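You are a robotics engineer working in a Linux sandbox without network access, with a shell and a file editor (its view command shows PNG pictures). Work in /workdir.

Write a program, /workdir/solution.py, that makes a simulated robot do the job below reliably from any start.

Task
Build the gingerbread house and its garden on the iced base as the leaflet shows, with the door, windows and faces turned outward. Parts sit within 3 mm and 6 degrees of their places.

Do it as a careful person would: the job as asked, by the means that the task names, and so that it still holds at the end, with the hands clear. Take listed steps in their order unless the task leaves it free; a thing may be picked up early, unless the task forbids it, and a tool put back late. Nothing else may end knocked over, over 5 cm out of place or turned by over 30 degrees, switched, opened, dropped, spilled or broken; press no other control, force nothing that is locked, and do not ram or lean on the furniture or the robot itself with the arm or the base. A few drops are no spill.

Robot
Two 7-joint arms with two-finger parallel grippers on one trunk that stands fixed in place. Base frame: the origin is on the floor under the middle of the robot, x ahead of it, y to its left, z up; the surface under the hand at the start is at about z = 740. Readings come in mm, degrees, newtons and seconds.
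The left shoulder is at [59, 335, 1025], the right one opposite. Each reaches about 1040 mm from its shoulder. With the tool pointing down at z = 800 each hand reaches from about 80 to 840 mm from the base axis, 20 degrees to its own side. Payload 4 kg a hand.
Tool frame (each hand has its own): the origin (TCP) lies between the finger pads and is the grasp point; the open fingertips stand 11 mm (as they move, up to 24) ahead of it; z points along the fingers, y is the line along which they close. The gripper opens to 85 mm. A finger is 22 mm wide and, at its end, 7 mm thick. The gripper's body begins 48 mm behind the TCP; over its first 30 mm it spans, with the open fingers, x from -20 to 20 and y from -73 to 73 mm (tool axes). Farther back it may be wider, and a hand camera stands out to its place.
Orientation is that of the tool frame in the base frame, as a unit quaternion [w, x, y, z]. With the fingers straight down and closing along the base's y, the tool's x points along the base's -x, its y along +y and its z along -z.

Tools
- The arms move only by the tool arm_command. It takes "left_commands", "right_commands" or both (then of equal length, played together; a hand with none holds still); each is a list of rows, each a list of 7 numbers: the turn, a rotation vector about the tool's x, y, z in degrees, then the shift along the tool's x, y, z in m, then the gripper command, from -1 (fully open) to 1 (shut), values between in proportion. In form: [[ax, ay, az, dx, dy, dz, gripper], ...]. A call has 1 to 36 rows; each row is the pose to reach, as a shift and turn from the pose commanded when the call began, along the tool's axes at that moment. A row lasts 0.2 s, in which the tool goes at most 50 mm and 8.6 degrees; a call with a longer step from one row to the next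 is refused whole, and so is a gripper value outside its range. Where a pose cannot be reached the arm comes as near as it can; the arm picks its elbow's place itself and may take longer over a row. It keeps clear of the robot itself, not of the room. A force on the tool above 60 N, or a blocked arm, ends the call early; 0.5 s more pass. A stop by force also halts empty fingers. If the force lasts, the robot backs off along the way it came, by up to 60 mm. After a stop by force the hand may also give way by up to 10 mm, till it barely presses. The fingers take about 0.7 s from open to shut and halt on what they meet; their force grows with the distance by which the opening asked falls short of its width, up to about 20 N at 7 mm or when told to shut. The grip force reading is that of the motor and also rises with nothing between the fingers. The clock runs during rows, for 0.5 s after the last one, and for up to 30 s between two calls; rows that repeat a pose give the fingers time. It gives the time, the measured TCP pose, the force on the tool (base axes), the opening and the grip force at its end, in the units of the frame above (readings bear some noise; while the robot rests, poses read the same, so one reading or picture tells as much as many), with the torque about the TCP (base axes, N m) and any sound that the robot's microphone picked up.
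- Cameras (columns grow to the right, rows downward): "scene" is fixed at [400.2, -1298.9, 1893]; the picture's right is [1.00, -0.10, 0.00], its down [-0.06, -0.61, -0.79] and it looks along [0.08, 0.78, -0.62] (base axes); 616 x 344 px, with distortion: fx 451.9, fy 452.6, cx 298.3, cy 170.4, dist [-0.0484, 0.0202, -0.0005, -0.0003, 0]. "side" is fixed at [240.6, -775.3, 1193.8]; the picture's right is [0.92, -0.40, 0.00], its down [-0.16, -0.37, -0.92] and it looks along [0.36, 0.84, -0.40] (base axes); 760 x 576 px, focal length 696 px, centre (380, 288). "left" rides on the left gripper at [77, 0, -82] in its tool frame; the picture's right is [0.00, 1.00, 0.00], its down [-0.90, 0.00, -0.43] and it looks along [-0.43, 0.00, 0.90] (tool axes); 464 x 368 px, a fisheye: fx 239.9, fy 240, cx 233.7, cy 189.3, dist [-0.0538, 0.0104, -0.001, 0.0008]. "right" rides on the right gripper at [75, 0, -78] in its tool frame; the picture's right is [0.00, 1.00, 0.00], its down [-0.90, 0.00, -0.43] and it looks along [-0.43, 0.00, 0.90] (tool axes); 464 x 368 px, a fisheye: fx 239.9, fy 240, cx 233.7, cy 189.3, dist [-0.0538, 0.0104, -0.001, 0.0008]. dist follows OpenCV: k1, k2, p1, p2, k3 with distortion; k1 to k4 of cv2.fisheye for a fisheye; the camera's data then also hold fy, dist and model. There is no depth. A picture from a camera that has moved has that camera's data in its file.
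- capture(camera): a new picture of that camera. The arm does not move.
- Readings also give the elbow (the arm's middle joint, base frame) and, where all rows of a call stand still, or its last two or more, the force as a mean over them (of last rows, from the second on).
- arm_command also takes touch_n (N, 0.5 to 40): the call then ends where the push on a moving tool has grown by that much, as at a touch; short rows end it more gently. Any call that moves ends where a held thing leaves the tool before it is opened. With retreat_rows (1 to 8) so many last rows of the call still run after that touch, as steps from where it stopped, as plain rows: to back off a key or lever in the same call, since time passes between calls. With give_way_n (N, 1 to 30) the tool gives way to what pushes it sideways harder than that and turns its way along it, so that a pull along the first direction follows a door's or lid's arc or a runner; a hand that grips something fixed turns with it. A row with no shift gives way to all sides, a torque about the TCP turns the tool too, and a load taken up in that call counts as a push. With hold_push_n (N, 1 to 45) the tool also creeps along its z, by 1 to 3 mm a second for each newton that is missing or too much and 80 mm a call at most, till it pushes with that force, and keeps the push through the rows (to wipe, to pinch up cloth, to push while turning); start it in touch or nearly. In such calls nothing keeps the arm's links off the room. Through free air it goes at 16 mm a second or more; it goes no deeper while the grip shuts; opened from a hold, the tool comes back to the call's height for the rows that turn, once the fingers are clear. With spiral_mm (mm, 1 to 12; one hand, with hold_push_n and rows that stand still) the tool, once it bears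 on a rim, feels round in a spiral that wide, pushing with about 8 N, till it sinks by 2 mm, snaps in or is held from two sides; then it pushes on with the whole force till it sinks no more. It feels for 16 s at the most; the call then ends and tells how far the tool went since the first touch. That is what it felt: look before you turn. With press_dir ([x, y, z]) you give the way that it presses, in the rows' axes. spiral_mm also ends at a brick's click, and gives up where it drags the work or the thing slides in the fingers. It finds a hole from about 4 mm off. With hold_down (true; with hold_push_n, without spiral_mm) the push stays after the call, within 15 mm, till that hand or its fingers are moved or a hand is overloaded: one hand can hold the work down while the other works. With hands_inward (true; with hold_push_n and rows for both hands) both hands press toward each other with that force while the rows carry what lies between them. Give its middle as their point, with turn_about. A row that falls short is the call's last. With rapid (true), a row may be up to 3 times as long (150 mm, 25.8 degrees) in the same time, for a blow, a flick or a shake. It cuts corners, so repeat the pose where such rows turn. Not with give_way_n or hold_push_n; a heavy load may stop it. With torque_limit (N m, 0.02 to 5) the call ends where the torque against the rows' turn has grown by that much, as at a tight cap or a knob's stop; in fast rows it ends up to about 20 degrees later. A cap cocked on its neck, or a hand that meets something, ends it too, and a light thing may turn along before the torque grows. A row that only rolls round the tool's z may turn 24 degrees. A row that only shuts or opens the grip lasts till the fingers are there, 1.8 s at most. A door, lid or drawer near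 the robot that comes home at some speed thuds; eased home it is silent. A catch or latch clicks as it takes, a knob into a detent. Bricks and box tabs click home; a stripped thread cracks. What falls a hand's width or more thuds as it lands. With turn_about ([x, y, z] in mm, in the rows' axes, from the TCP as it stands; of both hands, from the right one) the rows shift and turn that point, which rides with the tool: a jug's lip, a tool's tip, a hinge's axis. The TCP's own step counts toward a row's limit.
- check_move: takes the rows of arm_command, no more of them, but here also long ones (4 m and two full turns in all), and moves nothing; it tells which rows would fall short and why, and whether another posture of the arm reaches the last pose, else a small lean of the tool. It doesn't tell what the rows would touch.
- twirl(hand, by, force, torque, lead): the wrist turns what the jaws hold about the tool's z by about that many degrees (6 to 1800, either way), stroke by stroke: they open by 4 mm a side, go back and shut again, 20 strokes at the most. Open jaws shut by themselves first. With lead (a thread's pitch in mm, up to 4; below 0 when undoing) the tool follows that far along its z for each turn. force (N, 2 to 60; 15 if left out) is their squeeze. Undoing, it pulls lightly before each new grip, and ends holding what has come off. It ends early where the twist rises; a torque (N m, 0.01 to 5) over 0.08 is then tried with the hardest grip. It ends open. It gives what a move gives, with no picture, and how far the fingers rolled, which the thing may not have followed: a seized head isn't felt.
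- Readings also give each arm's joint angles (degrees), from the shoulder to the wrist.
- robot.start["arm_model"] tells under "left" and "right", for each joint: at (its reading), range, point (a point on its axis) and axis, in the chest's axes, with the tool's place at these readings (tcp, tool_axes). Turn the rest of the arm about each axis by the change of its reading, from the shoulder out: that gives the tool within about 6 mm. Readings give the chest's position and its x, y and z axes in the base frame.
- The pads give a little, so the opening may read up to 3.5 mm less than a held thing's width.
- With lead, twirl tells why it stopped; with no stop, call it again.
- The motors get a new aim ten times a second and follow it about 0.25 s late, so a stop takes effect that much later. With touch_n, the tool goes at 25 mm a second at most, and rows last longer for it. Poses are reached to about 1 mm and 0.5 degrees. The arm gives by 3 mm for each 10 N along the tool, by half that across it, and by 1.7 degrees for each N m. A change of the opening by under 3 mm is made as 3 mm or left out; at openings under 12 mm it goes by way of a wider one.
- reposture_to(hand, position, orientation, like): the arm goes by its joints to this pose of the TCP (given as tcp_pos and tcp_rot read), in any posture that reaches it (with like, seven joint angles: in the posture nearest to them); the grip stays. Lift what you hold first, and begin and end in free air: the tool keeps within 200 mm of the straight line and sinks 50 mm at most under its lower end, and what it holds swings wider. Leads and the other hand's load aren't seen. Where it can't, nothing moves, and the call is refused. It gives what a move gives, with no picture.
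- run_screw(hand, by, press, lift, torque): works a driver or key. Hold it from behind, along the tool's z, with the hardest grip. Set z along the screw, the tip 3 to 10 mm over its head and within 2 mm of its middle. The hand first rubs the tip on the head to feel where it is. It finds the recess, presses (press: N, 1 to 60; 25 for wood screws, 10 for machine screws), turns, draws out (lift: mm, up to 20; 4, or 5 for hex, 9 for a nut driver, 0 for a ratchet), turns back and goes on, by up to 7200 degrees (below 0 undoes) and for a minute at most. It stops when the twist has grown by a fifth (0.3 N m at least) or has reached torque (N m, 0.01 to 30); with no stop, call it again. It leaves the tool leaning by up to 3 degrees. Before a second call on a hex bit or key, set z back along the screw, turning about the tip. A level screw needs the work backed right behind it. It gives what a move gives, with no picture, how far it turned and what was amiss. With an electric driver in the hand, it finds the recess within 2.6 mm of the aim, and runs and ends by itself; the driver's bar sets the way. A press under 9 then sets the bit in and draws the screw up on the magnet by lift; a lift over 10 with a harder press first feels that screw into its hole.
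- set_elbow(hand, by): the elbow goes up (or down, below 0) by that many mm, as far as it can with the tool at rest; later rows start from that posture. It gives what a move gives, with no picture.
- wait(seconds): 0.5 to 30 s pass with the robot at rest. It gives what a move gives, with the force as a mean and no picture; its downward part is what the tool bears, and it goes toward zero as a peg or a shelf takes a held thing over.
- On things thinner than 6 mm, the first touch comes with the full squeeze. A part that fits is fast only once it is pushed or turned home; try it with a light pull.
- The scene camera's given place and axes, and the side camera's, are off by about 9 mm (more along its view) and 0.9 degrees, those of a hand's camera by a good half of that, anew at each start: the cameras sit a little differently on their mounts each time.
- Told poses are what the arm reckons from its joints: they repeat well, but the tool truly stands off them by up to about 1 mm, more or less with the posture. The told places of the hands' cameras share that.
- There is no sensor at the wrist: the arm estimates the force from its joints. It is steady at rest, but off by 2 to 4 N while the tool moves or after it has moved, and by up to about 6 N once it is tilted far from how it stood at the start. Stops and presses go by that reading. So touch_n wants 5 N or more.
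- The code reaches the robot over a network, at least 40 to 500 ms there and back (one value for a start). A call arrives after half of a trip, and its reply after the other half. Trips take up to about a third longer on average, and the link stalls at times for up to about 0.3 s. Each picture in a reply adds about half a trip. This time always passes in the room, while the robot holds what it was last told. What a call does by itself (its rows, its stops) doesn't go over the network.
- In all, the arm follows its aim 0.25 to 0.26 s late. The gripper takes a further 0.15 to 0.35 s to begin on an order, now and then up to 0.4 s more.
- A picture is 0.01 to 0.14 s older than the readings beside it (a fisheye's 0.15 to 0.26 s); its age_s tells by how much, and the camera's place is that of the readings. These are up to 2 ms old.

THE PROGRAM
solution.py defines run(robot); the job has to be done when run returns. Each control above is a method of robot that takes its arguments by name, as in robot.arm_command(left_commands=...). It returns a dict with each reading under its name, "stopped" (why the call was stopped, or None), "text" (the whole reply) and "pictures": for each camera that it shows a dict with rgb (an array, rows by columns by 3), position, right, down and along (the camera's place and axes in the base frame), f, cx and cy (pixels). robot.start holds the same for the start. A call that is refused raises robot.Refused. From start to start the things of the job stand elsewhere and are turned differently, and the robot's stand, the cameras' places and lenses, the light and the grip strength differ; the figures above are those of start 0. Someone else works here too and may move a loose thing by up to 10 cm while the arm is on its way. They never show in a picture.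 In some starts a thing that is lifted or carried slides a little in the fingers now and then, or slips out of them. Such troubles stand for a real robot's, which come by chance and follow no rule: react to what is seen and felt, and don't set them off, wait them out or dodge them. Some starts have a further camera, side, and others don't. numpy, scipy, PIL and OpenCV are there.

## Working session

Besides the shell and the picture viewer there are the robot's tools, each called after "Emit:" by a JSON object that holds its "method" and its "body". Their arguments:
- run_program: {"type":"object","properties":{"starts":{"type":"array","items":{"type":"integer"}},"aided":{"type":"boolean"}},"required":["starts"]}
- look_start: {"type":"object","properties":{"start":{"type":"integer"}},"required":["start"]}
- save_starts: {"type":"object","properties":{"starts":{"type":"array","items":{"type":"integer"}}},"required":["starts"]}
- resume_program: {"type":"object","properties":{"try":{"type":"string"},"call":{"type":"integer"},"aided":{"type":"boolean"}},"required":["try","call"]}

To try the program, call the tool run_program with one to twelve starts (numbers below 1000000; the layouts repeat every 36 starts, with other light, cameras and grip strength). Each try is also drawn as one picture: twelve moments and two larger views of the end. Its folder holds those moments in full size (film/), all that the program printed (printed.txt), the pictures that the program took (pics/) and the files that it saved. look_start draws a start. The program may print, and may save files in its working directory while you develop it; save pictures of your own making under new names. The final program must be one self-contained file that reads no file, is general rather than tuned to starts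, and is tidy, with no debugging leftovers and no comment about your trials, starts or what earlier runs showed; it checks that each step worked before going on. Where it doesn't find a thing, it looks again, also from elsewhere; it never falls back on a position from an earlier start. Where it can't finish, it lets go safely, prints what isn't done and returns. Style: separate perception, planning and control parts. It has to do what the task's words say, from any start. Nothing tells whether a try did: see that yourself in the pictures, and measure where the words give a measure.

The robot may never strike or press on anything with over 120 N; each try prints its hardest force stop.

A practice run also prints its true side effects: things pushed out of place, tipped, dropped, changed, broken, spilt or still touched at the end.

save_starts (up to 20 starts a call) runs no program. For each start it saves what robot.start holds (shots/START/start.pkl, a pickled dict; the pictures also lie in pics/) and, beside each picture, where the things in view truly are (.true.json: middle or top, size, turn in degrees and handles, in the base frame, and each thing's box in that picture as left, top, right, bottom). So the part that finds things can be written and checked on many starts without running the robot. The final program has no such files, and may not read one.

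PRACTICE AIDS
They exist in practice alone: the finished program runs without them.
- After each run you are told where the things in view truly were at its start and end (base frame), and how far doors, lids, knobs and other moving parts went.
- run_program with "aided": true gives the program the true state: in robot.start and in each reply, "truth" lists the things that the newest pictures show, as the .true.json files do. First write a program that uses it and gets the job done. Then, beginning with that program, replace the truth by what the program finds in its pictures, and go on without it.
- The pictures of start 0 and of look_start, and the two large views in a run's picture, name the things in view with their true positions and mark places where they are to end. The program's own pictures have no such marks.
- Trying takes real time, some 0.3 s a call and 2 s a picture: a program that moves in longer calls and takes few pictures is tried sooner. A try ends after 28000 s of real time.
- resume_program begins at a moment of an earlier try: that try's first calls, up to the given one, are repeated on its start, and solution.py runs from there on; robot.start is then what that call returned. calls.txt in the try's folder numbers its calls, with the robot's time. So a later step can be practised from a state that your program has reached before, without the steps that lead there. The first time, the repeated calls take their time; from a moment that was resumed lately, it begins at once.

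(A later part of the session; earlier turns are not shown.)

```bash
cd /workdir && wc -l src/*.py dev/*.py && cat src/1_geometry.py src/2_kit.py
```

```text
   257 src/1_geometry.py
   160 src/2_kit.py
   424 src/3_perception.py
   358 src/4_planning.py
    79 src/5_control.py
   172 src/6_job.py
    59 dev/ba.py
    38 dev/ba2.py
     5 dev/build.py
    17 dev/e1.py
    24 dev/e2.py
    25 dev/e3.py
    27 dev/e4.py
    14 dev/e5.py
    19 dev/e6.py
    32 dev/e7.py
    26 dev/e8.py
     3 dev/ed.py
    83 dev/hook.py
     7 dev/lay.py
    11 dev/leaf.py
   133 dev/lib0.py
     2 dev/m_all.py
     4 dev/m_cal.py
    20 dev/m_servo.py
    19 dev/outl.py
    33 dev/plan.py
    28 dev/rv.py
    25 dev/show.py
    17 dev/t1.py
    13 dev/t10.py
    29 dev/t11.py
     9 dev/t2.py
    20 dev/t3.py
    27 dev/t4.py
    23 dev/t5.py
    17 dev/t6.py
    10 dev/t7.py
    11 dev/t8.py
    20 dev/t9.py
    40 dev/tp.py
     9 dev/truth.py
    18 dev/vw.py
  2367 total
"""Builds the gingerbread house and its garden on the iced base, as the leaflet shows.

Lengths are in mm, angles in degrees, poses are 4 x 4 matrices. The parts of this file:
geometry, the kit, perception, planning, control and the job itself.
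"""
import itertools
import math

import cv2
import numpy as np
from scipy.spatial.transform import Rotation

# =====================================================================================
# Geometry
# =====================================================================================

UP = np.array([0.0, 0.0, 1.0])
inverse = np.linalg.inv
norm = np.linalg.norm


def unit(v):
    v = np.asarray(v, float)
    return v / np.maximum(norm(v, axis=-1, keepdims=True), 1e-9)


def dot(a, b):
    return (a * b).sum(-1)


def make_pose(rotation, position):
    pose = np.eye(4)
    pose[:3, :3], pose[:3, 3] = rotation, position
    return pose


def frame(x=0.0, y=0.0, z=0.0, rx=0.0, ry=0.0, rz=0.0):
    """A pose from turns about the fixed x, y and z axes, followed by a shift."""
    (cx, sx), (cy, sy), (cz, sz) = ((math.cos(math.radians(a)), math.sin(math.radians(a))) for a in (rx, ry, rz))
    return np.array([[cz * cy, cz * sy * sx - sz * cx, cz * sy * cx + sz * sx, x],
                     [sz * cy, sz * sy * sx + cz * cx, sz * sy * cx - cz * sx, y],
                     [-sy, cy * sx, cy * cx, z], [0.0, 0.0, 0.0, 1.0]])


def from_step(step):
    """A pose from six numbers: a shift and a rotation vector."""
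    return make_pose(Rotation.from_rotvec(step[3:], degrees=True).as_matrix(), step[:3])


def to_step(pose):
    return np.r_[pose[:3, 3], Rotation.from_matrix(pose[:3, :3]).as_rotvec(degrees=True)]


def apply(pose, points):
    return np.asarray(points, float) @ pose[:3, :3].T + pose[:3, 3]


def shifted(pose, shift):
    return make_pose(pose[:3, :3], pose[:3, 3] + shift)


def turned(pose, rotation_vector, point):
    """The pose after a turn about an axis through a point, both in the outer frame."""
    turn = Rotation.from_rotvec(rotation_vector, degrees=True).as_matrix()
    return make_pose(turn, point - turn @ point) @ pose


def gap(a, b):
    """The distance and the angle between two poses."""
    step = to_step(inverse(a) @ b)
    return norm(step[:3]), norm(step[3:])


def even_steps(poses, shift, turn):
    """Poses along a path, its first left out, each at most a shift and a turn from the one before."""
    steps = [to_step(inverse(a) @ b) for a, b in zip(poses, poses[1:])]
    done = np.cumsum([0] + [max(norm(step[:3]) / shift, norm(step[3:]) / turn, 1e-6) for step in steps])
    stations = np.interp(np.linspace(0, done[-1], math.ceil(done[-1]) + 1)[1:-1], done, range(len(done)))
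    return [poses[int(s)] @ from_step(steps[int(s)] * (s % 1)) for s in stations] + poses[-1:]


def heading(pose):
    return math.degrees(math.atan2(pose[1, 0], pose[0, 0]))


def slant(pose):
    return math.degrees(math.acos(min(1.0, pose[2, 2])))


def level(pose):
    return frame(*pose[:3, 3], rz=heading(pose))


def direction(angle):
    return np.array([math.cos(math.radians(angle)), math.sin(math.radians(angle)), 0.0])


def along_line(point, line):
    """The pose at a point whose x runs along a line and whose y is level."""
    y = unit(np.cross(UP, line))
    return make_pose(np.c_[unit(line), y, np.cross(unit(line), y)], point)


def smooth(share):
    share = min(max(share, 0.0), 1.0)
    return share * share * (3 - 2 * share)


def arc(x, y, radius, start, stop, count):
    return [(x, y) + radius * direction(a)[:2] for a in np.linspace(start, stop, count)]


def circle(x, y, radius, count=16):
    return arc(x, y, radius, 0, 360, count + 1)[:-1]


def rectangle(x, y, width, depth):
    return [(x + i * width / 2, y + j * depth / 2) for i, j in ((-1, -1), (1, -1), (1, 1), (-1, 1))]


def mirrored(half):
    """A whole outline from its right half, which runs from the bottom to the top."""
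    return list(half) + [(-x, y) for x, y in reversed(half) if abs(x) > 1e-6]


def spread(length, spacing):
    """Evenly spaced fractions of a length, clear of both ends."""
    count = max(1, round(length / spacing))
    return (np.arange(count) + 0.5) / count


# Colour classes, as bits
BROWN, TAN, GREY, WHITE, RED, GREEN, DARK = (1 << k for k in range(7))
PALE = GREY | WHITE
ANY = BROWN | TAN | PALE | RED | GREEN

# Kinds of feature: the outline against the background, an edge on a face, a thin line on a face
OUTLINE, EDGE, LINE = range(3)


class Features:
    """Points on a model where a picture shows a change of colour.

    Each has five vectors (point, tangent, outward direction, the normals of the two faces that
    meet there) and three numbers (kind, colours inside, colours outside).
    """

    def __init__(self, vectors=(), codes=()):
        self.vectors = np.array(vectors, float).reshape(-1, 5, 3)
        self.codes = np.array(codes, int).reshape(-1, 3)

    def __add__(self, other):
        return Features(np.r_[self.vectors, other.vectors], np.r_[self.codes, other.codes])

    def __getitem__(self, chosen):
        return Features(self.vectors[chosen], self.codes[chosen])

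    def __len__(self):
        return len(self.codes)

    def moved(self, pose):
        vectors = self.vectors @ pose[:3, :3].T
        vectors[:, 0] += pose[:3, 3]
        return Features(vectors, self.codes)


def marks(points, height, kind, inside, outside, closed=False, spacing=4.0):
    """Features along a line on a face that looks along z; its inside lies on the left."""
    points = [np.array([x, y, height]) for x, y in points]
    vectors = []
    for a, b in zip(points, points[1:] + points[:1] * closed):
        tangent = unit(b - a)
        vectors += [(a + (b - a) * f, tangent, np.cross(tangent, UP), UP, UP) for f in spread(norm(b - a), spacing)]
    return Features(vectors, [(kind, inside, outside)] * len(vectors))


class Prism:
    """A counter-clockwise polygon drawn out along its z, set into a model by a pose."""

    def __init__(self, outline, low, high, colour, place=np.eye(4)):
        self.corners = np.array(outline, float)
        self.sides = np.roll(self.corners, -1, axis=0) - self.corners
        self.low, self.high, self.colour, self.place = low, high, colour, place
        self.bounds = np.array([np.r_[self.corners.min(0), low], np.r_[self.corners.max(0), high]])

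    def features(self, spacing, outside, caps=True):
        vectors = []
        tangents = unit(np.c_[self.sides, np.zeros(len(self.sides))])
        normals = np.cross(tangents, UP)
        for k, (corner, side) in enumerate(zip(self.corners, self.sides)):
            for z, cap in ((self.low, -UP), (self.high, UP)) * caps:
                vectors += [(np.r_[corner + side * f, z], tangents[k], normals[k] + cap, normals[k], cap)
                            for f in spread(norm(side), spacing)]
            if np.cross(tangents[k - 1], tangents[k])[2] > 0.01:
                length = self.high - self.low
                vectors += [(np.r_[corner, self.low + length * f], UP, normals[k - 1] + normals[k],
                             normals[k - 1], normals[k]) for f in spread(length, min(spacing, length / 3))]
        return Features(vectors, [(OUTLINE, self.colour, outside)] * len(vectors)).moved(self.place)

    def cloud(self):
        """Points on the surface, for collision checks."""
        contour = self.corners.astype(np.float32)
        flat = [c + s * f for c, s in zip(self.corners, self.sides) for f in np.r_[0, spread(norm(s), 10)]]
        flat = [p for k, p in enumerate(flat) if k == 0 or norm(p - flat[k - 1]) > 1]
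        grid = itertools.product(*(np.arange(a + 7, b, 14.0) for a, b in self.bounds.T[:2]))
        flat += [p for p in grid if cv2.pointPolygonTest(contour, p, False) > 0]
        heights = np.linspace(self.low, self.high, 2 + int((self.high - self.low) / 19))
        return apply(self.place, [(x, y, z) for x, y in flat for z in heights])

    def entry(self, pose, origin, rays):
        """How many ray lengths from the origin each ray enters the prism (infinite for a miss)."""
        back = inverse(pose @ self.place)
        start, rays = apply(back, origin), rays @ back[:3, :3].T + 1e-9
        limits = (self.bounds[:, None] - start) / rays
        first, last = limits.min(0), limits.max(0)
        near = (first.max(1) < last.min(1)) & (last.min(1) > 0)
        result = np.full(len(rays), np.inf)
        if near.any():
            ray, first, last = rays[near, None], first[near, 2:], last[near, 2:]
            to = self.corners - start[:2]
            cross = ray[..., 0] * self.sides[:, 1] - ray[..., 1] * self.sides[:, 0] + 1e-15
            at = (to[:, 0] * self.sides[:, 1] - to[:, 1] * self.sides[:, 0]) / cross
            along = (to[:, 0] * ray[..., 1] - to[:, 1] * ray[..., 0]) / cross
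            crossed = (along >= 0) & (along < 1) & (at > first)
            through_side = np.where(crossed & (at < last), at, np.inf).min(1)
            result[near] = np.where(crossed.sum(1) % 2 == 1, first[:, 0], through_side)
        return result


class Model:
    """The shape and the look of one kind of thing."""

    def __init__(self, solids, features):
        self.solids, self.features = solids, features
        self.cloud = np.vstack([solid.cloud() for solid in solids])
        self.bounds = np.array([self.cloud.min(0), self.cloud.max(0)])
        self.middle = self.bounds.mean(0)


class Thing:
    """A thing in the room. It moves with its parent: a rack, the base or a hand."""

    def __init__(self, name, model, local, parent=None):
        self.name, self.model, self.local, self.parent = name, model, local, parent

    @property
    def pose(self):
        return self.local if self.parent is None else self.parent.pose @ self.local

    def put(self, pose, parent):
        self.parent = parent
        self.local = pose if parent is None else inverse(parent.pose) @ pose

    def correct(self, change):
        self.put(change @ self.pose, self.parent)


# =====================================================================================
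# The kit and the gripper
# =====================================================================================

TABLE_Z = 740.0
BASE_SIZE, RACK_SIZE, ROOF_SIZE = (300.0, 220.0, 16.0), (200.0, 190.0, 18.0), (104.0, 160.0, 7.0)
LEAFLET_FOOT = (380.0, 50.0, 0.0)
STICK_LENGTH, STICK_RADIUS = 150.0, 5.0
TAB_DEPTH = 12.0
APEX, PITCH = 121.6, 40.0
STANDING = frame(rx=90)     # a standing cookie: x across, z up, its iced face toward -y


def tab(half):
    return [(half - 1.5, -TAB_DEPTH), (half, 1.5 - TAB_DEPTH), (half, 0)]


def on_slope(down, out):
    c, s = direction(PITCH)[:2]
    return down * c + out * s, APEX - down * s + out * c


def cookie(half_outline, icing=Features(), colour=BROWN):
    plate = Prism(mirrored(half_outline), -3.5, 3.5, colour, STANDING)
    return Model([plate], plate.features(3.0, ANY & ~colour & ~RED) + icing.moved(STANDING))


def piping(lines, height):
    return sum((marks(line, height, LINE, PALE, BROWN) for line in lines), Features())


def slab(size, colour):
    """A board with rounded corners and its origin in the middle of its top."""
    x, y, radius = size[0] / 2 - 5, size[1] / 2 - 5, 5
    return Prism(mirrored(arc(x, -y, radius, -90, 0, 3) + arc(x, y, radius, 0, 90, 3)), -size[2], 0, colour)


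def rod(start, end, radius, colour):
    axis = unit(np.subtract(end, start))
    side = unit(np.cross([0.3, 1.0, 0.1], axis))
    place = make_pose(np.c_[side, np.cross(axis, side), axis], start)
    return Prism(circle(0, 0, radius, 12), 0, norm(np.subtract(end, start)), colour, place)


def make_base():
    """The base, and a model of its slots alone."""
    slots = [(HOUSE_X, y, 63.4) for y in GABLE_Y] + [(x, y, 31.2) for x, y in GARDEN_SLOTS.values()]
    outlines = [rectangle(x, y, length, 10.3) for x, y, length in slots]
    outlines += [circle(x, CANE_Y, 5.55, 12) for x in CANE_X]
    cake, icing = slab(BASE_SIZE, BROWN), Prism(rectangle(0, 0, BASE_SIZE[0] - 12, BASE_SIZE[1] - 12), -1, 0.05, WHITE)
    rim, edges = cake.features(7.0, PALE), sum((marks(o, 0, EDGE, BROWN, PALE, True, 3.5) for o in outlines), Features())
    return Model([cake, icing], edges + rim[rim.vectors[:, 0, 2] < -1]), Model([icing], edges)


def make_leaflet():
    """It leans back toward +y. The origin is the middle of the strip of table under its foot."""
    width, depth = LEAFLET_FOOT[:2]
    sheet = Prism(rectangle(0, 150, width, 300), -0.2, 0, WHITE, frame(y=-depth / 2, rx=58.5))
    foot = marks([(-width / 2, 110), (-width / 2, 0), (width / 2, 0), (width / 2, 110)], 0, EDGE, PALE, GREY, spacing=5.0)
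    return Model([sheet], foot.moved(sheet.place))


def make_rack():
    board = slab(RACK_SIZE, TAN)
    return Model([board], board.features(7.0, PALE))


def make_roof():
    """Origin under the knob; x runs from the ridge to the eave and y along the ridge."""
    plate = Prism(rectangle(0, 0, *ROOF_SIZE[:2]), 0, 7, BROWN)
    knob = Prism(circle(0, 0, 9.6), 7, 24, RED)
    rows = {-46: range(-7, 8, 2), -26: (-2, 0, 2), -6: (-7, -5, -3, 3, 5, 7), 16.5: range(-6, 7, 2), 38: range(-7, 8, 2)}
    scallops = [arc(x, 9.5 * k, 9.5, -60, 60, 4) for x, places in rows.items() for k in places]
    holes = [marks(rectangle(-21, y, 20.2, 9.2), 7, EDGE, PALE, BROWN, True) for y in (-50, 50)]
    features = plate.features(6.0, PALE | TAN) + knob.features(6.0, BROWN, False) + piping(scallops, 7.6)
    return Model([plate, knob], sum(holes, features))


def make_cane():
    """Origin where the stem enters its hole; the hook points along x."""
    path = [(0, -TAB_DEPTH)] + arc(11, 50, 11, 180, 0, 5) + [(22, 44.5)]
    rods = [rod((a[0], 0, a[1]), (b[0], 0, b[1]), 4.0, RED) for a, b in zip(path, path[1:])]
    return Model(rods, sum((r.features(2.0, ANY & ~RED, False) for r in rods), Features()))


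def make_stick():
    """Origin in its middle; it lies along x."""
    body = rod((-STICK_LENGTH / 2, 0, 0), (STICK_LENGTH / 2, 0, 0), STICK_RADIUS, RED)
    return Model([body], body.features(4.0, PALE | BROWN | TAN))


# Where the parts go, in the frame of the base, whose garden lies toward -y
HOUSE_X, GABLE_Y = -28.6, (-15.0, 85.0)
CANE_X, CANE_Y = (-56.6, -12.6), -80.0
GARDEN_SLOTS = {"gingerbread man": (41.4, -72.0), "snowman": (106.4, -35.0), "forked tree": (106.4, 50.0),
                "left fence": (-106.6, -92.0), "right fence": (109.4, -92.0)}

GABLE_OUTLINE = (tab(30) + [(66, 0), (66, 66.2), (55.7, 74.8), (54.35, 72), (54.35, 36), (45.65, 36), (45.65, 72),
                            (44.2, 76), (44.2, 84.5)]
                 + [on_slope(*p) for p in ((40, 0), (40, 9), (38, 12), (24, 12), (22, 9), (22, 0), (0, 0))])
TREE_SIDE = [(33, 0), (33, 13), (17.5, 35), (26, 35), (13.5, 57), (20.5, 57)]
WINDOW_BARS = [line for s in (-1, 1) for k in (-1, 0, 1)
               for line in ([(21 * s + 12 * k, 22), (21 * s + 12 * k, 46)], [(11 * s, 34 + 14 * k), (31 * s, 34 + 14 * k)])]
FENCE_BARS = [[(x, 4), (x, 26)] for x in (-25.5, -8.5, 8.5, 25.5)] + [[(-29, z), (29, z)] for z in (9.5, 19.5)]

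BASE, SLOTS = make_base()
LEAFLET = make_leaflet()
RACK = make_rack()
ROOF = make_roof()
CANE = make_cane()
STICK = make_stick()
DOOR_GABLE = cookie(GABLE_OUTLINE, marks([(15, 7)] + arc(0, 35.5, 15, 0, 180, 9) + [(-15, 7)], 4, EDGE, RED, ANY & ~RED))
WINDOW_GABLE = cookie(GABLE_OUTLINE)
WALL = cookie([(43.7, 0), (45.65, 3), (45.65, 38), (54.35, 38), (54.35, 3), (56.3, 0), (68, 0), (68, 74)],
              piping(WINDOW_BARS, 4))
FENCE = cookie(tab(14) + [(34, 0), (34, 25.5), (25.5, 35), (17, 25.5), (8.5, 35), (0, 25.5)], piping(FENCE_BARS, 4))
MAN = cookie(tab(14) + [(17.3, 6), (16, 11), (10.7, 19.5), (10.7, 34)] + arc(19, 40, 6, -90, 90, 5)
             + arc(0, 57, 12, -66, 90, 7))
SNOWMAN = cookie(tab(14) + arc(0, 17, 20, -45, 66, 7) + arc(0, 46, 13, -45, 90, 6),
                 marks(arc(0, 17, 18.3, -45, 225, 16), 3.8, EDGE, PALE, BROWN | TAN))
FORKED_TREE = cookie(tab(14) + TREE_SIDE + [(10.5, 76), (5.8, 76), (4.35, 73), (4.35, 40)], colour=BROWN | GREEN)
POINTED_TREE = cookie([(0, 42), (4.35, 42), (4.35, 3), (5.8, 0)] + TREE_SIDE + [(0, 96)], colour=BROWN | GREEN)

# What stands in each rack: name, model and pose in the rack's frame, whose front lies toward -y
RACK_CONTENTS = {
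    "wall rack": [("window gable", WINDOW_GABLE, frame(-12.5, 72)), ("door gable", DOOR_GABLE, frame(-12.5, 24)),
                  ("rear wall", WALL, frame(-12.5, -24, -TAB_DEPTH)), ("front wall", WALL, frame(-12.5, -72, -TAB_DEPTH))],
    "garden rack": [("forked tree", FORKED_TREE, frame(-52, 65)), ("pointed tree", POINTED_TREE, frame(52, 65, -TAB_DEPTH)),
                    ("gingerbread man", MAN, frame(-70, 0)), ("snowman", SNOWMAN, frame(4, 0)),
                    ("first fence", FENCE, frame(-52, -65)), ("second fence", FENCE, frame(52, -65)),
                    ("front cane", CANE, frame(72.4, -20, ry=4)), ("rear cane", CANE, frame(72.4, 20, ry=4))]}


def on_table(model, pose):
    """The pose in which a thing rests level on the table there."""
    return frame(*pose[:2, 3], TABLE_Z - model.bounds[0, 2], rz=heading(pose))


def fingertip(opening):
    """How far the fingertips stand ahead of the TCP."""
    return math.sqrt(57.0 ** 2 - (opening / 2 - 5) ** 2) - 32.6


def finger_boxes(opening):
    """Boxes (lowest and highest corner, in the tool frame) around the fingers and their links."""
    h, t = opening / 2, fingertip(opening)
    finger = [(11, h, h + 7.5, t - 38, t), (11, h, h + 14, t - 43, t - 6), (14, h, min(h + 33, 74), t - 54, t - 42),
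              (17, min(h, 15), min(h + 46, 74), t - 70, t - 54)]
    boxes = [((-x, a, z0), (x, b, z1)) for x, y0, y1, z0, z1 in finger for a, b in ((y0, y1), (-y1, -y0))]
    span = 66 + opening / 10
    return np.array(boxes + [((-20, -span, -88), (20, span, -46))])


def hand_boxes(opening):
    """The fingers, the gripper's body, the cameras and the wrist."""
    rest = [((-57, -45, -190), (39, 45, -78)), ((39, -18, -125), (101, 18, -79)),
            ((39, -48, -190), (86, 48, -120)), ((-48, -48, -360), (48, 48, -190))]
    return np.r_[finger_boxes(opening), rest]
```

```bash
cd /workdir && cat src/3_perception.py
```

```text
# =====================================================================================
# Perception
# =====================================================================================

WORK_AREA = ((200.0, 960.0), (-660.0, 660.0))

# How things look from above: size, colours, colours beside them, headings to try, further turns that look alike
FOOTPRINTS = {BASE: (BASE_SIZE, WHITE, GREY | TAN, range(0, 180, 5), (0, 180)),
              RACK: (RACK_SIZE, TAN, PALE, range(0, 180, 5), (0, 90, 180, 270)),
              ROOF: (ROOF_SIZE, BROWN | RED, GREY, range(0, 180, 5), (0, 180)),
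              LEAFLET: (LEAFLET_FOOT, WHITE, GREY, range(-120, -55, 5), (0,))}


def in_work_area(point):
    return all(low < value < high for value, (low, high) in zip(point, WORK_AREA))


def classify(rgb, table_colour):
    """The colour class of every pixel, judged against the colour of the table."""
    level = np.log((rgb + 3) / (table_colour + 3))
    warm, yellow, light = level[..., 0] - level[..., 1], level[..., 1] - level[..., 2], level[..., 1]
    rules = [((warm < -0.18) & (yellow > 0.1), GREEN),
             ((warm > 0.13) & (yellow < 0.4 * warm) & (level[..., 0] > -1.0), RED),
             ((warm > 0.37) | ((warm > 0.27) & (light < -0.9)), BROWN),
             (light < -0.85, DARK),
             ((warm > 0.13) & (yellow > 0.2), TAN),
             (light > 0.22, WHITE)]
    return np.select(*zip(*rules), GREY).astype(np.uint8)


class Calibration:
    """How one arm's joints and its camera stand off from what the robot tells."""

    SIGMA = np.r_[[5.0] * 3, [0.6] * 3, [0.1] * 7]

    def __init__(self, arm_model, chest):
        self.model, self.chest = arm_model, chest
        self.values = np.zeros(13)
        self.table_colour = None

    def joint_axes(self, angles):
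        """A point on each joint's axis and its direction, in the base frame."""
        pose, points, axes = self.chest, [], []
        for point, axis, at, angle in zip(self.model["point"], self.model["axis"], self.model["at"], angles):
            points.append(apply(pose, point))
            axes.append(pose[:3, :3] @ unit(axis))
            pose = turned(pose, axes[-1] * (angle - at), points[-1])
        return np.array(points), np.array(axes)

    def bend(self, joints):
        """The motion that takes a told pose of the hand to the true one."""
        points, axes = joints
        turns = self.values[6:, None] * axes
        return from_step(np.r_[np.cross(points, np.radians(turns)).sum(0), turns.sum(0)])


class View:
    """One picture of a hand's camera, with the fingers that stand in it."""

    def __init__(self, picture, calibration, angles, tool, opening):
        self.calibration, self.joints = calibration, calibration.joint_axes(angles)
        axes = Rotation.from_matrix(np.array([picture[k] for k in ("right", "down", "along")]).T)
        self.told = make_pose(axes.as_matrix(), picture["position"])
        self.focal = np.array([picture["f"], picture.get("fy", picture["f"])])
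        self.centre = np.array([picture["cx"], picture["cy"]])
        self.distortion = np.array(picture["dist"][:4], float)
        self.rgb = np.asarray(picture["rgb"], np.float32)
        self.fingers = [(Prism(rectangle(*(a + b)[:2] / 2, *(b - a)[:2]), a[2], b[2], DARK), tool)
                        for a, b in finger_boxes(opening)]
        self.update()
        if calibration.table_colour is None:
            calibration.table_colour = self.table_colour()
        self.labels = classify(cv2.GaussianBlur(self.rgb, (3, 3), 0.6), calibration.table_colour)

    def update(self):
        """Takes up the arm's newest calibration."""
        self.pose = self.calibration.bend(self.joints) @ self.told @ from_step(self.calibration.values[:6])
        self.eye = self.pose[:3, 3]

    def project(self, points):
        local = (points - self.eye) @ self.pose[:3, :3]
        radius = np.hypot(local[..., 0], local[..., 1]) + 1e-9
        angle = np.arctan2(radius, local[..., 2])
        bent = angle * np.polyval(np.r_[self.distortion[::-1], 1], angle ** 2)
        return local[..., :2] * (bent / radius)[..., None] * self.focal + self.centre

    def rays(self, pixels):
        flat = (pixels - self.centre) / self.focal
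        bent = angle = norm(flat, axis=-1, keepdims=True) + 1e-9
        for _ in range(6):
            angle = bent / np.polyval(np.r_[self.distortion[::-1], 1], angle ** 2)
        return np.concatenate([flat / bent * np.sin(angle), np.cos(angle)], -1) @ self.pose[:3, :3].T

    def at_height(self, pixels, z):
        rays = self.rays(pixels)
        return self.eye + rays * ((z - self.eye[2]) / rays[..., 2])[..., None]

    def shows(self, pixels, margin=5):
        size = np.array(self.rgb.shape[1::-1])
        inside = (pixels > margin).all(-1) & (pixels < size - 1 - margin).all(-1)
        return inside & (norm(pixels - self.centre, axis=-1) < self.focal[0] * 0.98 - margin)

    def sample(self, image, pixels, mode=cv2.INTER_NEAREST):
        pixels = np.clip(pixels, -1e3, 1e4).astype(np.float32)
        return cv2.remap(image, pixels[..., 0], pixels[..., 1], mode)

    def labels_at(self, points):
        """The colour class in which a grid of points appears; 0 outside the picture."""
        pixels = self.project(points)
        return self.sample(self.labels, pixels) * self.shows(pixels)

    def table_colour(self):
        pixels = self.project(plan_grid(((280, 700), (-450, 450)), 8, TABLE_Z))
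        colours = self.sample(self.rgb, pixels)[self.shows(pixels)]
        colours = colours[(np.ptp(colours, axis=1) < 0.2 * colours.max(1)) & (colours.min(1) > 70)]
        return np.median(colours[colours[:, 1] <= np.percentile(colours[:, 1], 70)], axis=0)

    def first_hits(self, things, rays):
        """Where each ray first meets one of the things or a finger, and the colour there (0 for a miss)."""
        solids = [(solid, thing.pose) for thing in things for solid in thing.model.solids] + self.fingers
        entries = np.array([solid.entry(pose, self.eye, rays) for solid, pose in solids])
        colours = np.array([solid.colour for solid, _ in solids])
        return entries.min(0), colours[entries.argmin(0)] * np.isfinite(entries.min(0))

    def visible(self, features, things):
        """Those of the features that this picture should show clearly."""
        point, tangent, _, first, second = features.vectors.transpose(1, 0, 2)
        sight = unit(self.eye - point)
        facing = np.where(features.codes[:, 0] == OUTLINE, dot(first, sight) * dot(second, sight) < 0, dot(first, sight) > 0.3)
        keep = facing & (np.abs(dot(tangent, sight)) < 0.97) & self.shows(self.project(point))
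        features, sight = features[keep], sight[keep]
        point, tangent, outward, first, _ = features.vectors.transpose(1, 0, 2)
        outline = features.codes[:, 0] == OUTLINE
        across = unit(np.cross(tangent, sight))
        across *= np.sign(dot(across, outward))[:, None]
        features.vectors[outline, 2] = across[outline]
        pixel_size = norm(self.eye - point, axis=1, keepdims=True) / self.focal[0]
        probes = point + np.where(outline[:, None], 2.5 * pixel_size * across, 0.5 * first)
        entry, behind = self.first_hits(things, probes - self.eye)
        return features[(entry > 0.998) & ~(outline & (behind > 0) & (behind & ~features.codes[:, 2] > 0))]

    def match(self, features, radius):
        """Looks across each feature for its change of colour.

        Gives which were found, how many pixels off, and how that offset grows with a shift and a
        turn (about the origin of the base frame) of the feature.
        """
        point, tangent, outward = features.vectors.transpose(1, 0, 2)[:3]
        pixel = self.project(point)
        slopes = np.stack([self.project(point + 0.1 * axis) - pixel for axis in np.eye(3)], -1) / 0.1
        normal = unit(np.einsum("nij,nj->ni", slopes, tangent))[:, ::-1] * [1, -1]
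        normal *= np.sign(dot(normal, np.einsum("nij,nj->ni", slopes, outward)))[:, None]
        gradient = np.einsum("ni,nij->nj", normal, slopes)
        offsets = np.arange(-radius - 5, radius + 5.1, 0.5)
        line = pixel[:, None] + normal[:, None] * offsets[:, None]
        colours, labels = self.sample(self.rgb, line, cv2.INTER_LINEAR), self.sample(self.labels, line)
        near = np.exp(-(offsets[10:-10] / radius) ** 2)
        found, offset = find_edges(colours, labels, features.codes, near)
        lines = features.codes[:, 0] == LINE
        found[lines], offset[lines] = find_lines(colours[lines], labels[lines], features.codes[lines], near)
        return found, offset / 2 + offsets[0], np.c_[gradient, np.radians(np.cross(point, gradient))]


def window(profiles, shift):
    """The searched part of profiles that have ten spare samples at each end, moved by some samples."""
    return profiles[:, 10 + shift:profiles.shape[1] - 10 + shift]


def around(profiles, best, reach):
    return profiles[np.arange(len(best))[:, None], best[:, None] + np.arange(-reach, reach + 1)]


def find_edges(colours, labels, codes, weight):
    """In each profile, the step from the inside colours to the outside colours, to a fraction of a sample."""
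    inside, outside = labels & codes[:, 1:2] > 0, labels & codes[:, 2:3] > 0
    fits = (sum(window(inside, -k) * 1 for k in range(2, 7)) >= 2) & (sum(window(outside, k) * 1 for k in range(2, 7)) >= 3)
    strength = fits * norm(window(colours, 2) - window(colours, -2), axis=2) * weight
    best = strength.argmax(1) + 10
    part = around(colours, best, 5)
    start, step = part[:, :2].mean(1), part[:, -2:].mean(1) - part[:, :2].mean(1)
    share = np.clip(dot(part - start[:, None], step[:, None]) / (dot(step, step)[:, None] + 1), 0, 1)
    return (strength.max(1) > 4) & (norm(step, axis=1) > 15), best + 5.5 - share.sum(1)


def find_lines(colours, labels, codes, weight):
    """In each profile, the middle of a light line on the outside colours."""
    blue, outside = colours[..., 2], labels & codes[:, 2:3] > 0
    fits = np.all([sum(window(outside, s * k) * 1 for k in range(5, 11)) >= 2 for s in (-1, 1)], axis=0)
    strength = fits * (window(blue, 0) - np.maximum(window(blue, -8), window(blue, 8))) * weight
    best = strength.argmax(1) + 10
    part = around(blue, best, 8)
    part = np.maximum(part - (part.max(1) + part.min(1))[:, None] / 2, 0) + 1e-6
    return strength.max(1) > 10, best + part @ np.arange(-8, 9) / part.sum(1)


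def plan_grid(area, spacing, z):
    x, y = np.meshgrid(*(np.arange(a, b, spacing) for a, b in area), indexing="ij")
    return np.stack([x, y, np.full(x.shape, z)], -1).astype(float)


def twist_map(pose):
    """Turns a step in the axes of a pose into a shift and a turn about the base frame's origin."""
    rotation, result = pose[:3, :3], np.zeros((6, 6))
    result[:3, :3] = result[3:, 3:] = rotation
    result[:3, 3:] = np.radians(np.cross(pose[:3, 3], rotation.T).T)
    return result


def solve_robustly(rows, offsets, sigma, so_far, scale):
    """The step that best explains the offsets, outliers aside, for unknowns with a known spread."""
    rows, known = rows * sigma, so_far / np.maximum(sigma, 1e-9)
    step, weight = np.zeros(len(sigma)), np.ones(len(offsets))
    for width in (4 * scale, 2 * scale, scale, scale):
        weight = 1.5 / (1 + ((offsets - rows @ step) / width) ** 2)
        step = np.linalg.solve((rows.T * weight) @ rows + np.eye(len(sigma)), (rows.T * weight) @ offsets - known)
    return step * sigma


class Fit:
    """The motion that brings a model onto a picture, and the share of its features that then agree."""

    def __init__(self, change=np.eye(4), step=np.zeros(6), hits=0, count=0):
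        self.change, self.step, self.hits, self.count = change, step, hits, count
        self.score = hits / max(count, 20)


class Scene:
    """What is known of the things on the table."""

    def __init__(self):
        self.things = {}

    def __getitem__(self, name):
        return self.things[name]

    def __iter__(self):
        return iter(self.things.values())

    def add(self, thing):
        self.things[thing.name] = thing
        return thing

    def copy(self):
        scene = Scene()
        for thing in self:
            scene.add(Thing(thing.name, thing.model, thing.pose)).put(thing.pose, scene.things.get(getattr(thing.parent, "name", None)))
        return scene

    def family(self, thing):
        return [thing] + [other for other in self if other.parent is thing]

    def cloud(self, without=()):
        return np.vstack([np.zeros((0, 3))] + [apply(t.pose, t.model.cloud) for t in self if t not in without])

    def fit(self, views, thing, sigma, radii, about=None, start=np.eye(4), members=None):
        """Fits a thing with all that stands on it, without changing it.

        sigma is the expected error along and about the axes of the pose 'about'; radii are the
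        search widths in pixels; start is a motion to try first.
        """
        local, sigma = thing.local, np.array(sigma, float)
        about = start @ (thing.pose if about is None else about)
        members = members or self.family(thing)
        things = list(dict.fromkeys(list(self) + members))
        total, change, seen = np.zeros(6), start, None
        for k, radius in enumerate(list(radii) + [2]):
            if seen is None or k == len(radii) - 1:
                thing.correct(change)
                features = sum((t.model.features.moved(t.pose) for t in members), Features())
                seen = [(view, view.visible(features, things).moved(inverse(change))) for view in views]
                seen = [(view, chosen) for view, chosen in seen if len(chosen)]
                thing.local = local
                if not seen:
                    return Fit()
            found, offsets, rows = map(np.concatenate, zip(*(v.match(f.moved(change), radius) for v, f in seen)))
            if k == len(radii):
                return Fit(change, total, int((found & (np.abs(offsets) < 1.2)).sum()), len(found))
            total += solve_robustly(rows[found] @ twist_map(about), offsets[found], sigma, total, max(0.6, radius / 5))
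            change = about @ from_step(total) @ inverse(about) @ start


def calibrate(views, scene, level):
    """Finds the errors of the arms and their cameras, and the base's pose, from pictures of its slots."""
    base = scene["base"]
    owners = list(dict.fromkeys(view.calibration for view in views))
    sigma = np.concatenate([[20.0, 20.0, 0.02, 0.01, 0.01, 5.0] if level else [20.0] * 3 + [5.0] * 3]
                           + [Calibration.SIGMA] * len(owners))
    origin = frame(*base.pose[:2, 3], TABLE_Z + BASE_SIZE[2], rz=heading(base.pose)) if level else base.pose
    total = np.zeros(6)
    # Each picture is matched on its own first, so that large errors cannot mislead the common fit.
    guides = [scene.fit([view], base, (8, 8, 8, 1, 1, 2), (12, 6, 3)).change @ base.pose for view in views]
    for radius in (3, 3, 2, 2):
        base.put(origin @ from_step(total), None)
        all_rows, all_offsets, counts = [], [], []
        for view, guide in zip(views, guides or [base.pose] * len(views)):
            seen = view.visible(SLOTS.features.moved(guide), list(scene)[1:])
            found, offsets, rows = view.match(seen, radius) if len(seen) else (np.zeros(0, bool), np.zeros(0), np.zeros((0, 6)))
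            rows, offsets = rows[found], offsets[found]
            offsets = offsets + rows @ to_step(guide @ inverse(base.pose))
            points, axes = view.joints
            column = 6 + 13 * owners.index(view.calibration)
            full = np.zeros((len(rows), len(sigma)))
            full[:, :6] = rows @ twist_map(origin)
            full[:, column:column + 6] = -rows @ twist_map(view.pose)
            full[:, column + 6:column + 13] = -rows @ np.c_[np.radians(np.cross(points, axes)), axes].T
            all_rows.append(full), all_offsets.append(offsets), counts.append(len(seen))
        so_far = np.concatenate([total] + [owner.values for owner in owners])
        step = solve_robustly(np.vstack(all_rows), np.concatenate(all_offsets), sigma, so_far, 5.0 if guides else 0.6)
        total, guides = total + step[:6], None
        for k, owner in enumerate(owners):
            owner.values = owner.values + step[6 + 13 * k:19 + 13 * k]
        for view in views:
            view.update()
    base.put(origin @ from_step(total), None)
    return [float((np.abs(offsets) < 0.8).sum()) / max(count, 20) for offsets, count in zip(all_offsets, counts)]


def find_rectangles(view, size, wanted, unwanted, angles):
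    """Poses of the likeliest level rectangles of a colour."""
    spacing = 4.0
    grid = plan_grid(WORK_AREA, spacing, TABLE_Z + size[2])
    labels = view.labels_at(grid)
    evidence = (labels & wanted > 0).astype(np.float32) - (labels & unwanted > 0)
    half = int(math.hypot(*size[:2]) / 2 / spacing) + 6
    x, y = np.mgrid[-half:half + 1, -half:half + 1] * spacing
    scores = []
    for angle in angles:
        c, s = direction(angle)[:2]
        beyond = np.maximum(np.abs(c * x + s * y) - size[0] / 2, np.abs(c * y - s * x) - size[1] / 2)
        inside, ring = beyond < 0, (beyond >= 0) & (beyond < 18)
        kernel = (inside / inside.sum() - 0.6 * ring / ring.sum()).astype(np.float32)
        scores.append(cv2.filter2D(evidence, -1, kernel, borderType=cv2.BORDER_CONSTANT))
    best, turn, poses = np.max(scores, axis=0), np.argmax(scores, axis=0), []
    while len(poses) < 8 and best.max() > 0.45:
        cell = np.unravel_index(best.argmax(), best.shape)
        poses.append(frame(*grid[cell], rz=angles[turn[cell]]))
        best[norm(grid - grid[cell], axis=2) < max(min(size[:2]) * 0.9, 80)] = 0
    return poses


def locate(scene, views, thing):
    """Searches the pictures for a thing on the table, and moves it there. Tells whether it was found."""
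    *footprint, turns = FOOTPRINTS[thing.model]
    others = scene.cloud(without=scene.family(thing))
    sigma = {BASE: (15, 15, 6, 3, 3, 5), LEAFLET: (15, 15, 0.1, 0.1, 0.1, 3)}.get(thing.model, (15, 15, 4, 0.7, 0.7, 5))
    fits = []
    for view in views:
        for pose in find_rectangles(view, *footprint):
            if (norm(others - pose[:3, 3], axis=1) > 30).all():
                starts = (on_table(thing.model, pose @ frame(rz=turn)) @ inverse(thing.pose) for turn in turns)
                fits += [scene.fit([view], thing, sigma, (10, 5, 3, 2), start=start) for start in starts]
    best = max(fits, key=lambda fit: fit.hits / (fit.count + 100), default=Fit())
    if best.hits >= 40 and best.score > 0.5:
        thing.correct(best.change)
        return True
    return False


def red_streaks(scene, view):
    """For each straight red streak that no known thing explains: its length and the pixels at its two ends."""
    red = cv2.morphologyEx(np.uint8(view.labels == RED), cv2.MORPH_CLOSE, np.ones((3, 3)))
    count, blobs = cv2.connectedComponents(red)
    things = [thing for thing in scene if thing.model not in (BASE, STICK)]
    for k in range(1, count):
        pixels = np.argwhere(blobs == k)[:, ::-1].astype(float)
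        pixels = pixels[view.shows(pixels) & (view.rays(pixels)[:, 2] < -0.4)]
        if len(pixels) >= 20 and np.isfinite(view.first_hits(things, view.rays(pixels))[0]).mean() < 0.4:
            points = view.at_height(pixels, TABLE_Z + 10)
            middle = points.mean(0)
            axes = np.linalg.svd(points - middle, full_matrices=False)[2]
            along, across = axes[:2] @ (points - middle).T
            if across.std() < min(8.0, np.ptp(along) / 6) and in_work_area(middle):
                yield np.ptp(along), view.project(middle + np.outer([along.min(), along.max()], axes[0]))


def resting_heights(base, ends):
    """The heights of a stick's ends as it lies on the table, on the base or against its edge."""
    shares = np.linspace(0, 1, 51)
    points = apply(inverse(base.pose), ends[0] + np.outer(shares, ends[1] - ends[0]))
    over = shares[(np.abs(points[:, :2]) < np.array(BASE_SIZE[:2]) / 2 - 3).all(1)]
    if len(over) < 3 or over.min() <= 0.5 <= over.max():
        rise = np.full(2, len(over) >= 3)
    else:
        rise = np.array([0, 1 / over.min()] if over.min() > 0.5 else [1 / (1 - over.max()), 0])
    return TABLE_Z + STICK_RADIUS + BASE_SIZE[2] * rise


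def align_stick(view, pose):
    """The stick's pose, moved along itself to where its red ends sharply; its other end may fade to white."""
    shifts, half, eye = np.arange(-30, 30, 0.25), STICK_LENGTH / 2, apply(inverse(pose), view.eye)
    drop = np.zeros(len(shifts))
    for end, step, across in itertools.product((-1, 1), (-3, -2, -1, 1, 2, 3), (-2, 0, 2)):
        outline = half + STICK_RADIUS * abs(eye[0] - end * half) / norm(eye[1:])
        line = np.outer(shifts + end * (outline + step), (1, 0, 0)) + (0, across, 0)
        red, green, blue = view.sample(view.rgb, view.project(apply(pose, line))[None], cv2.INTER_LINEAR)[0].T
        drop -= np.sign(step) * (red - green - np.abs(green - blue))
    return pose @ frame(shifts[drop.argmax()])


def stick_axis(pose, share=1.0, count=15):
    return apply(pose, np.outer(np.linspace(-share, share, count), (STICK_LENGTH / 2, 0, 0)))


def shows_stick(view, pose):
    return (view.labels_at(stick_axis(pose, 0.9)[None]) == RED).mean() > 0.4


def find_stick(scene, views):
    """The pose of the stick from the nearest picture that shows all of it lying, or None."""
    found, things = [], [thing for thing in scene if thing.model not in (BASE, STICK)]
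    for view in views:
        for length, pixels in red_streaks(scene, view):
            if 0.62 < length / STICK_LENGTH < 1.25:
                ends = view.at_height(pixels, TABLE_Z + 13)
                for _ in range(3):
                    ends = view.at_height(view.project(ends), resting_heights(scene["base"], ends))
                    pose = align_stick(view, along_line(ends.mean(0), ends[1] - ends[0]))
                    ends = stick_axis(pose, count=2)
                axis = stick_axis(pose, 1.06)
                if view.shows(view.project(axis)).all() and (view.first_hits(things, axis - view.eye)[0] > 1).all():
                    found.append((norm(view.eye - pose[:3, 3]), pose))
    return min(found, key=lambda entry: entry[0], default=(0, None))[1]
```

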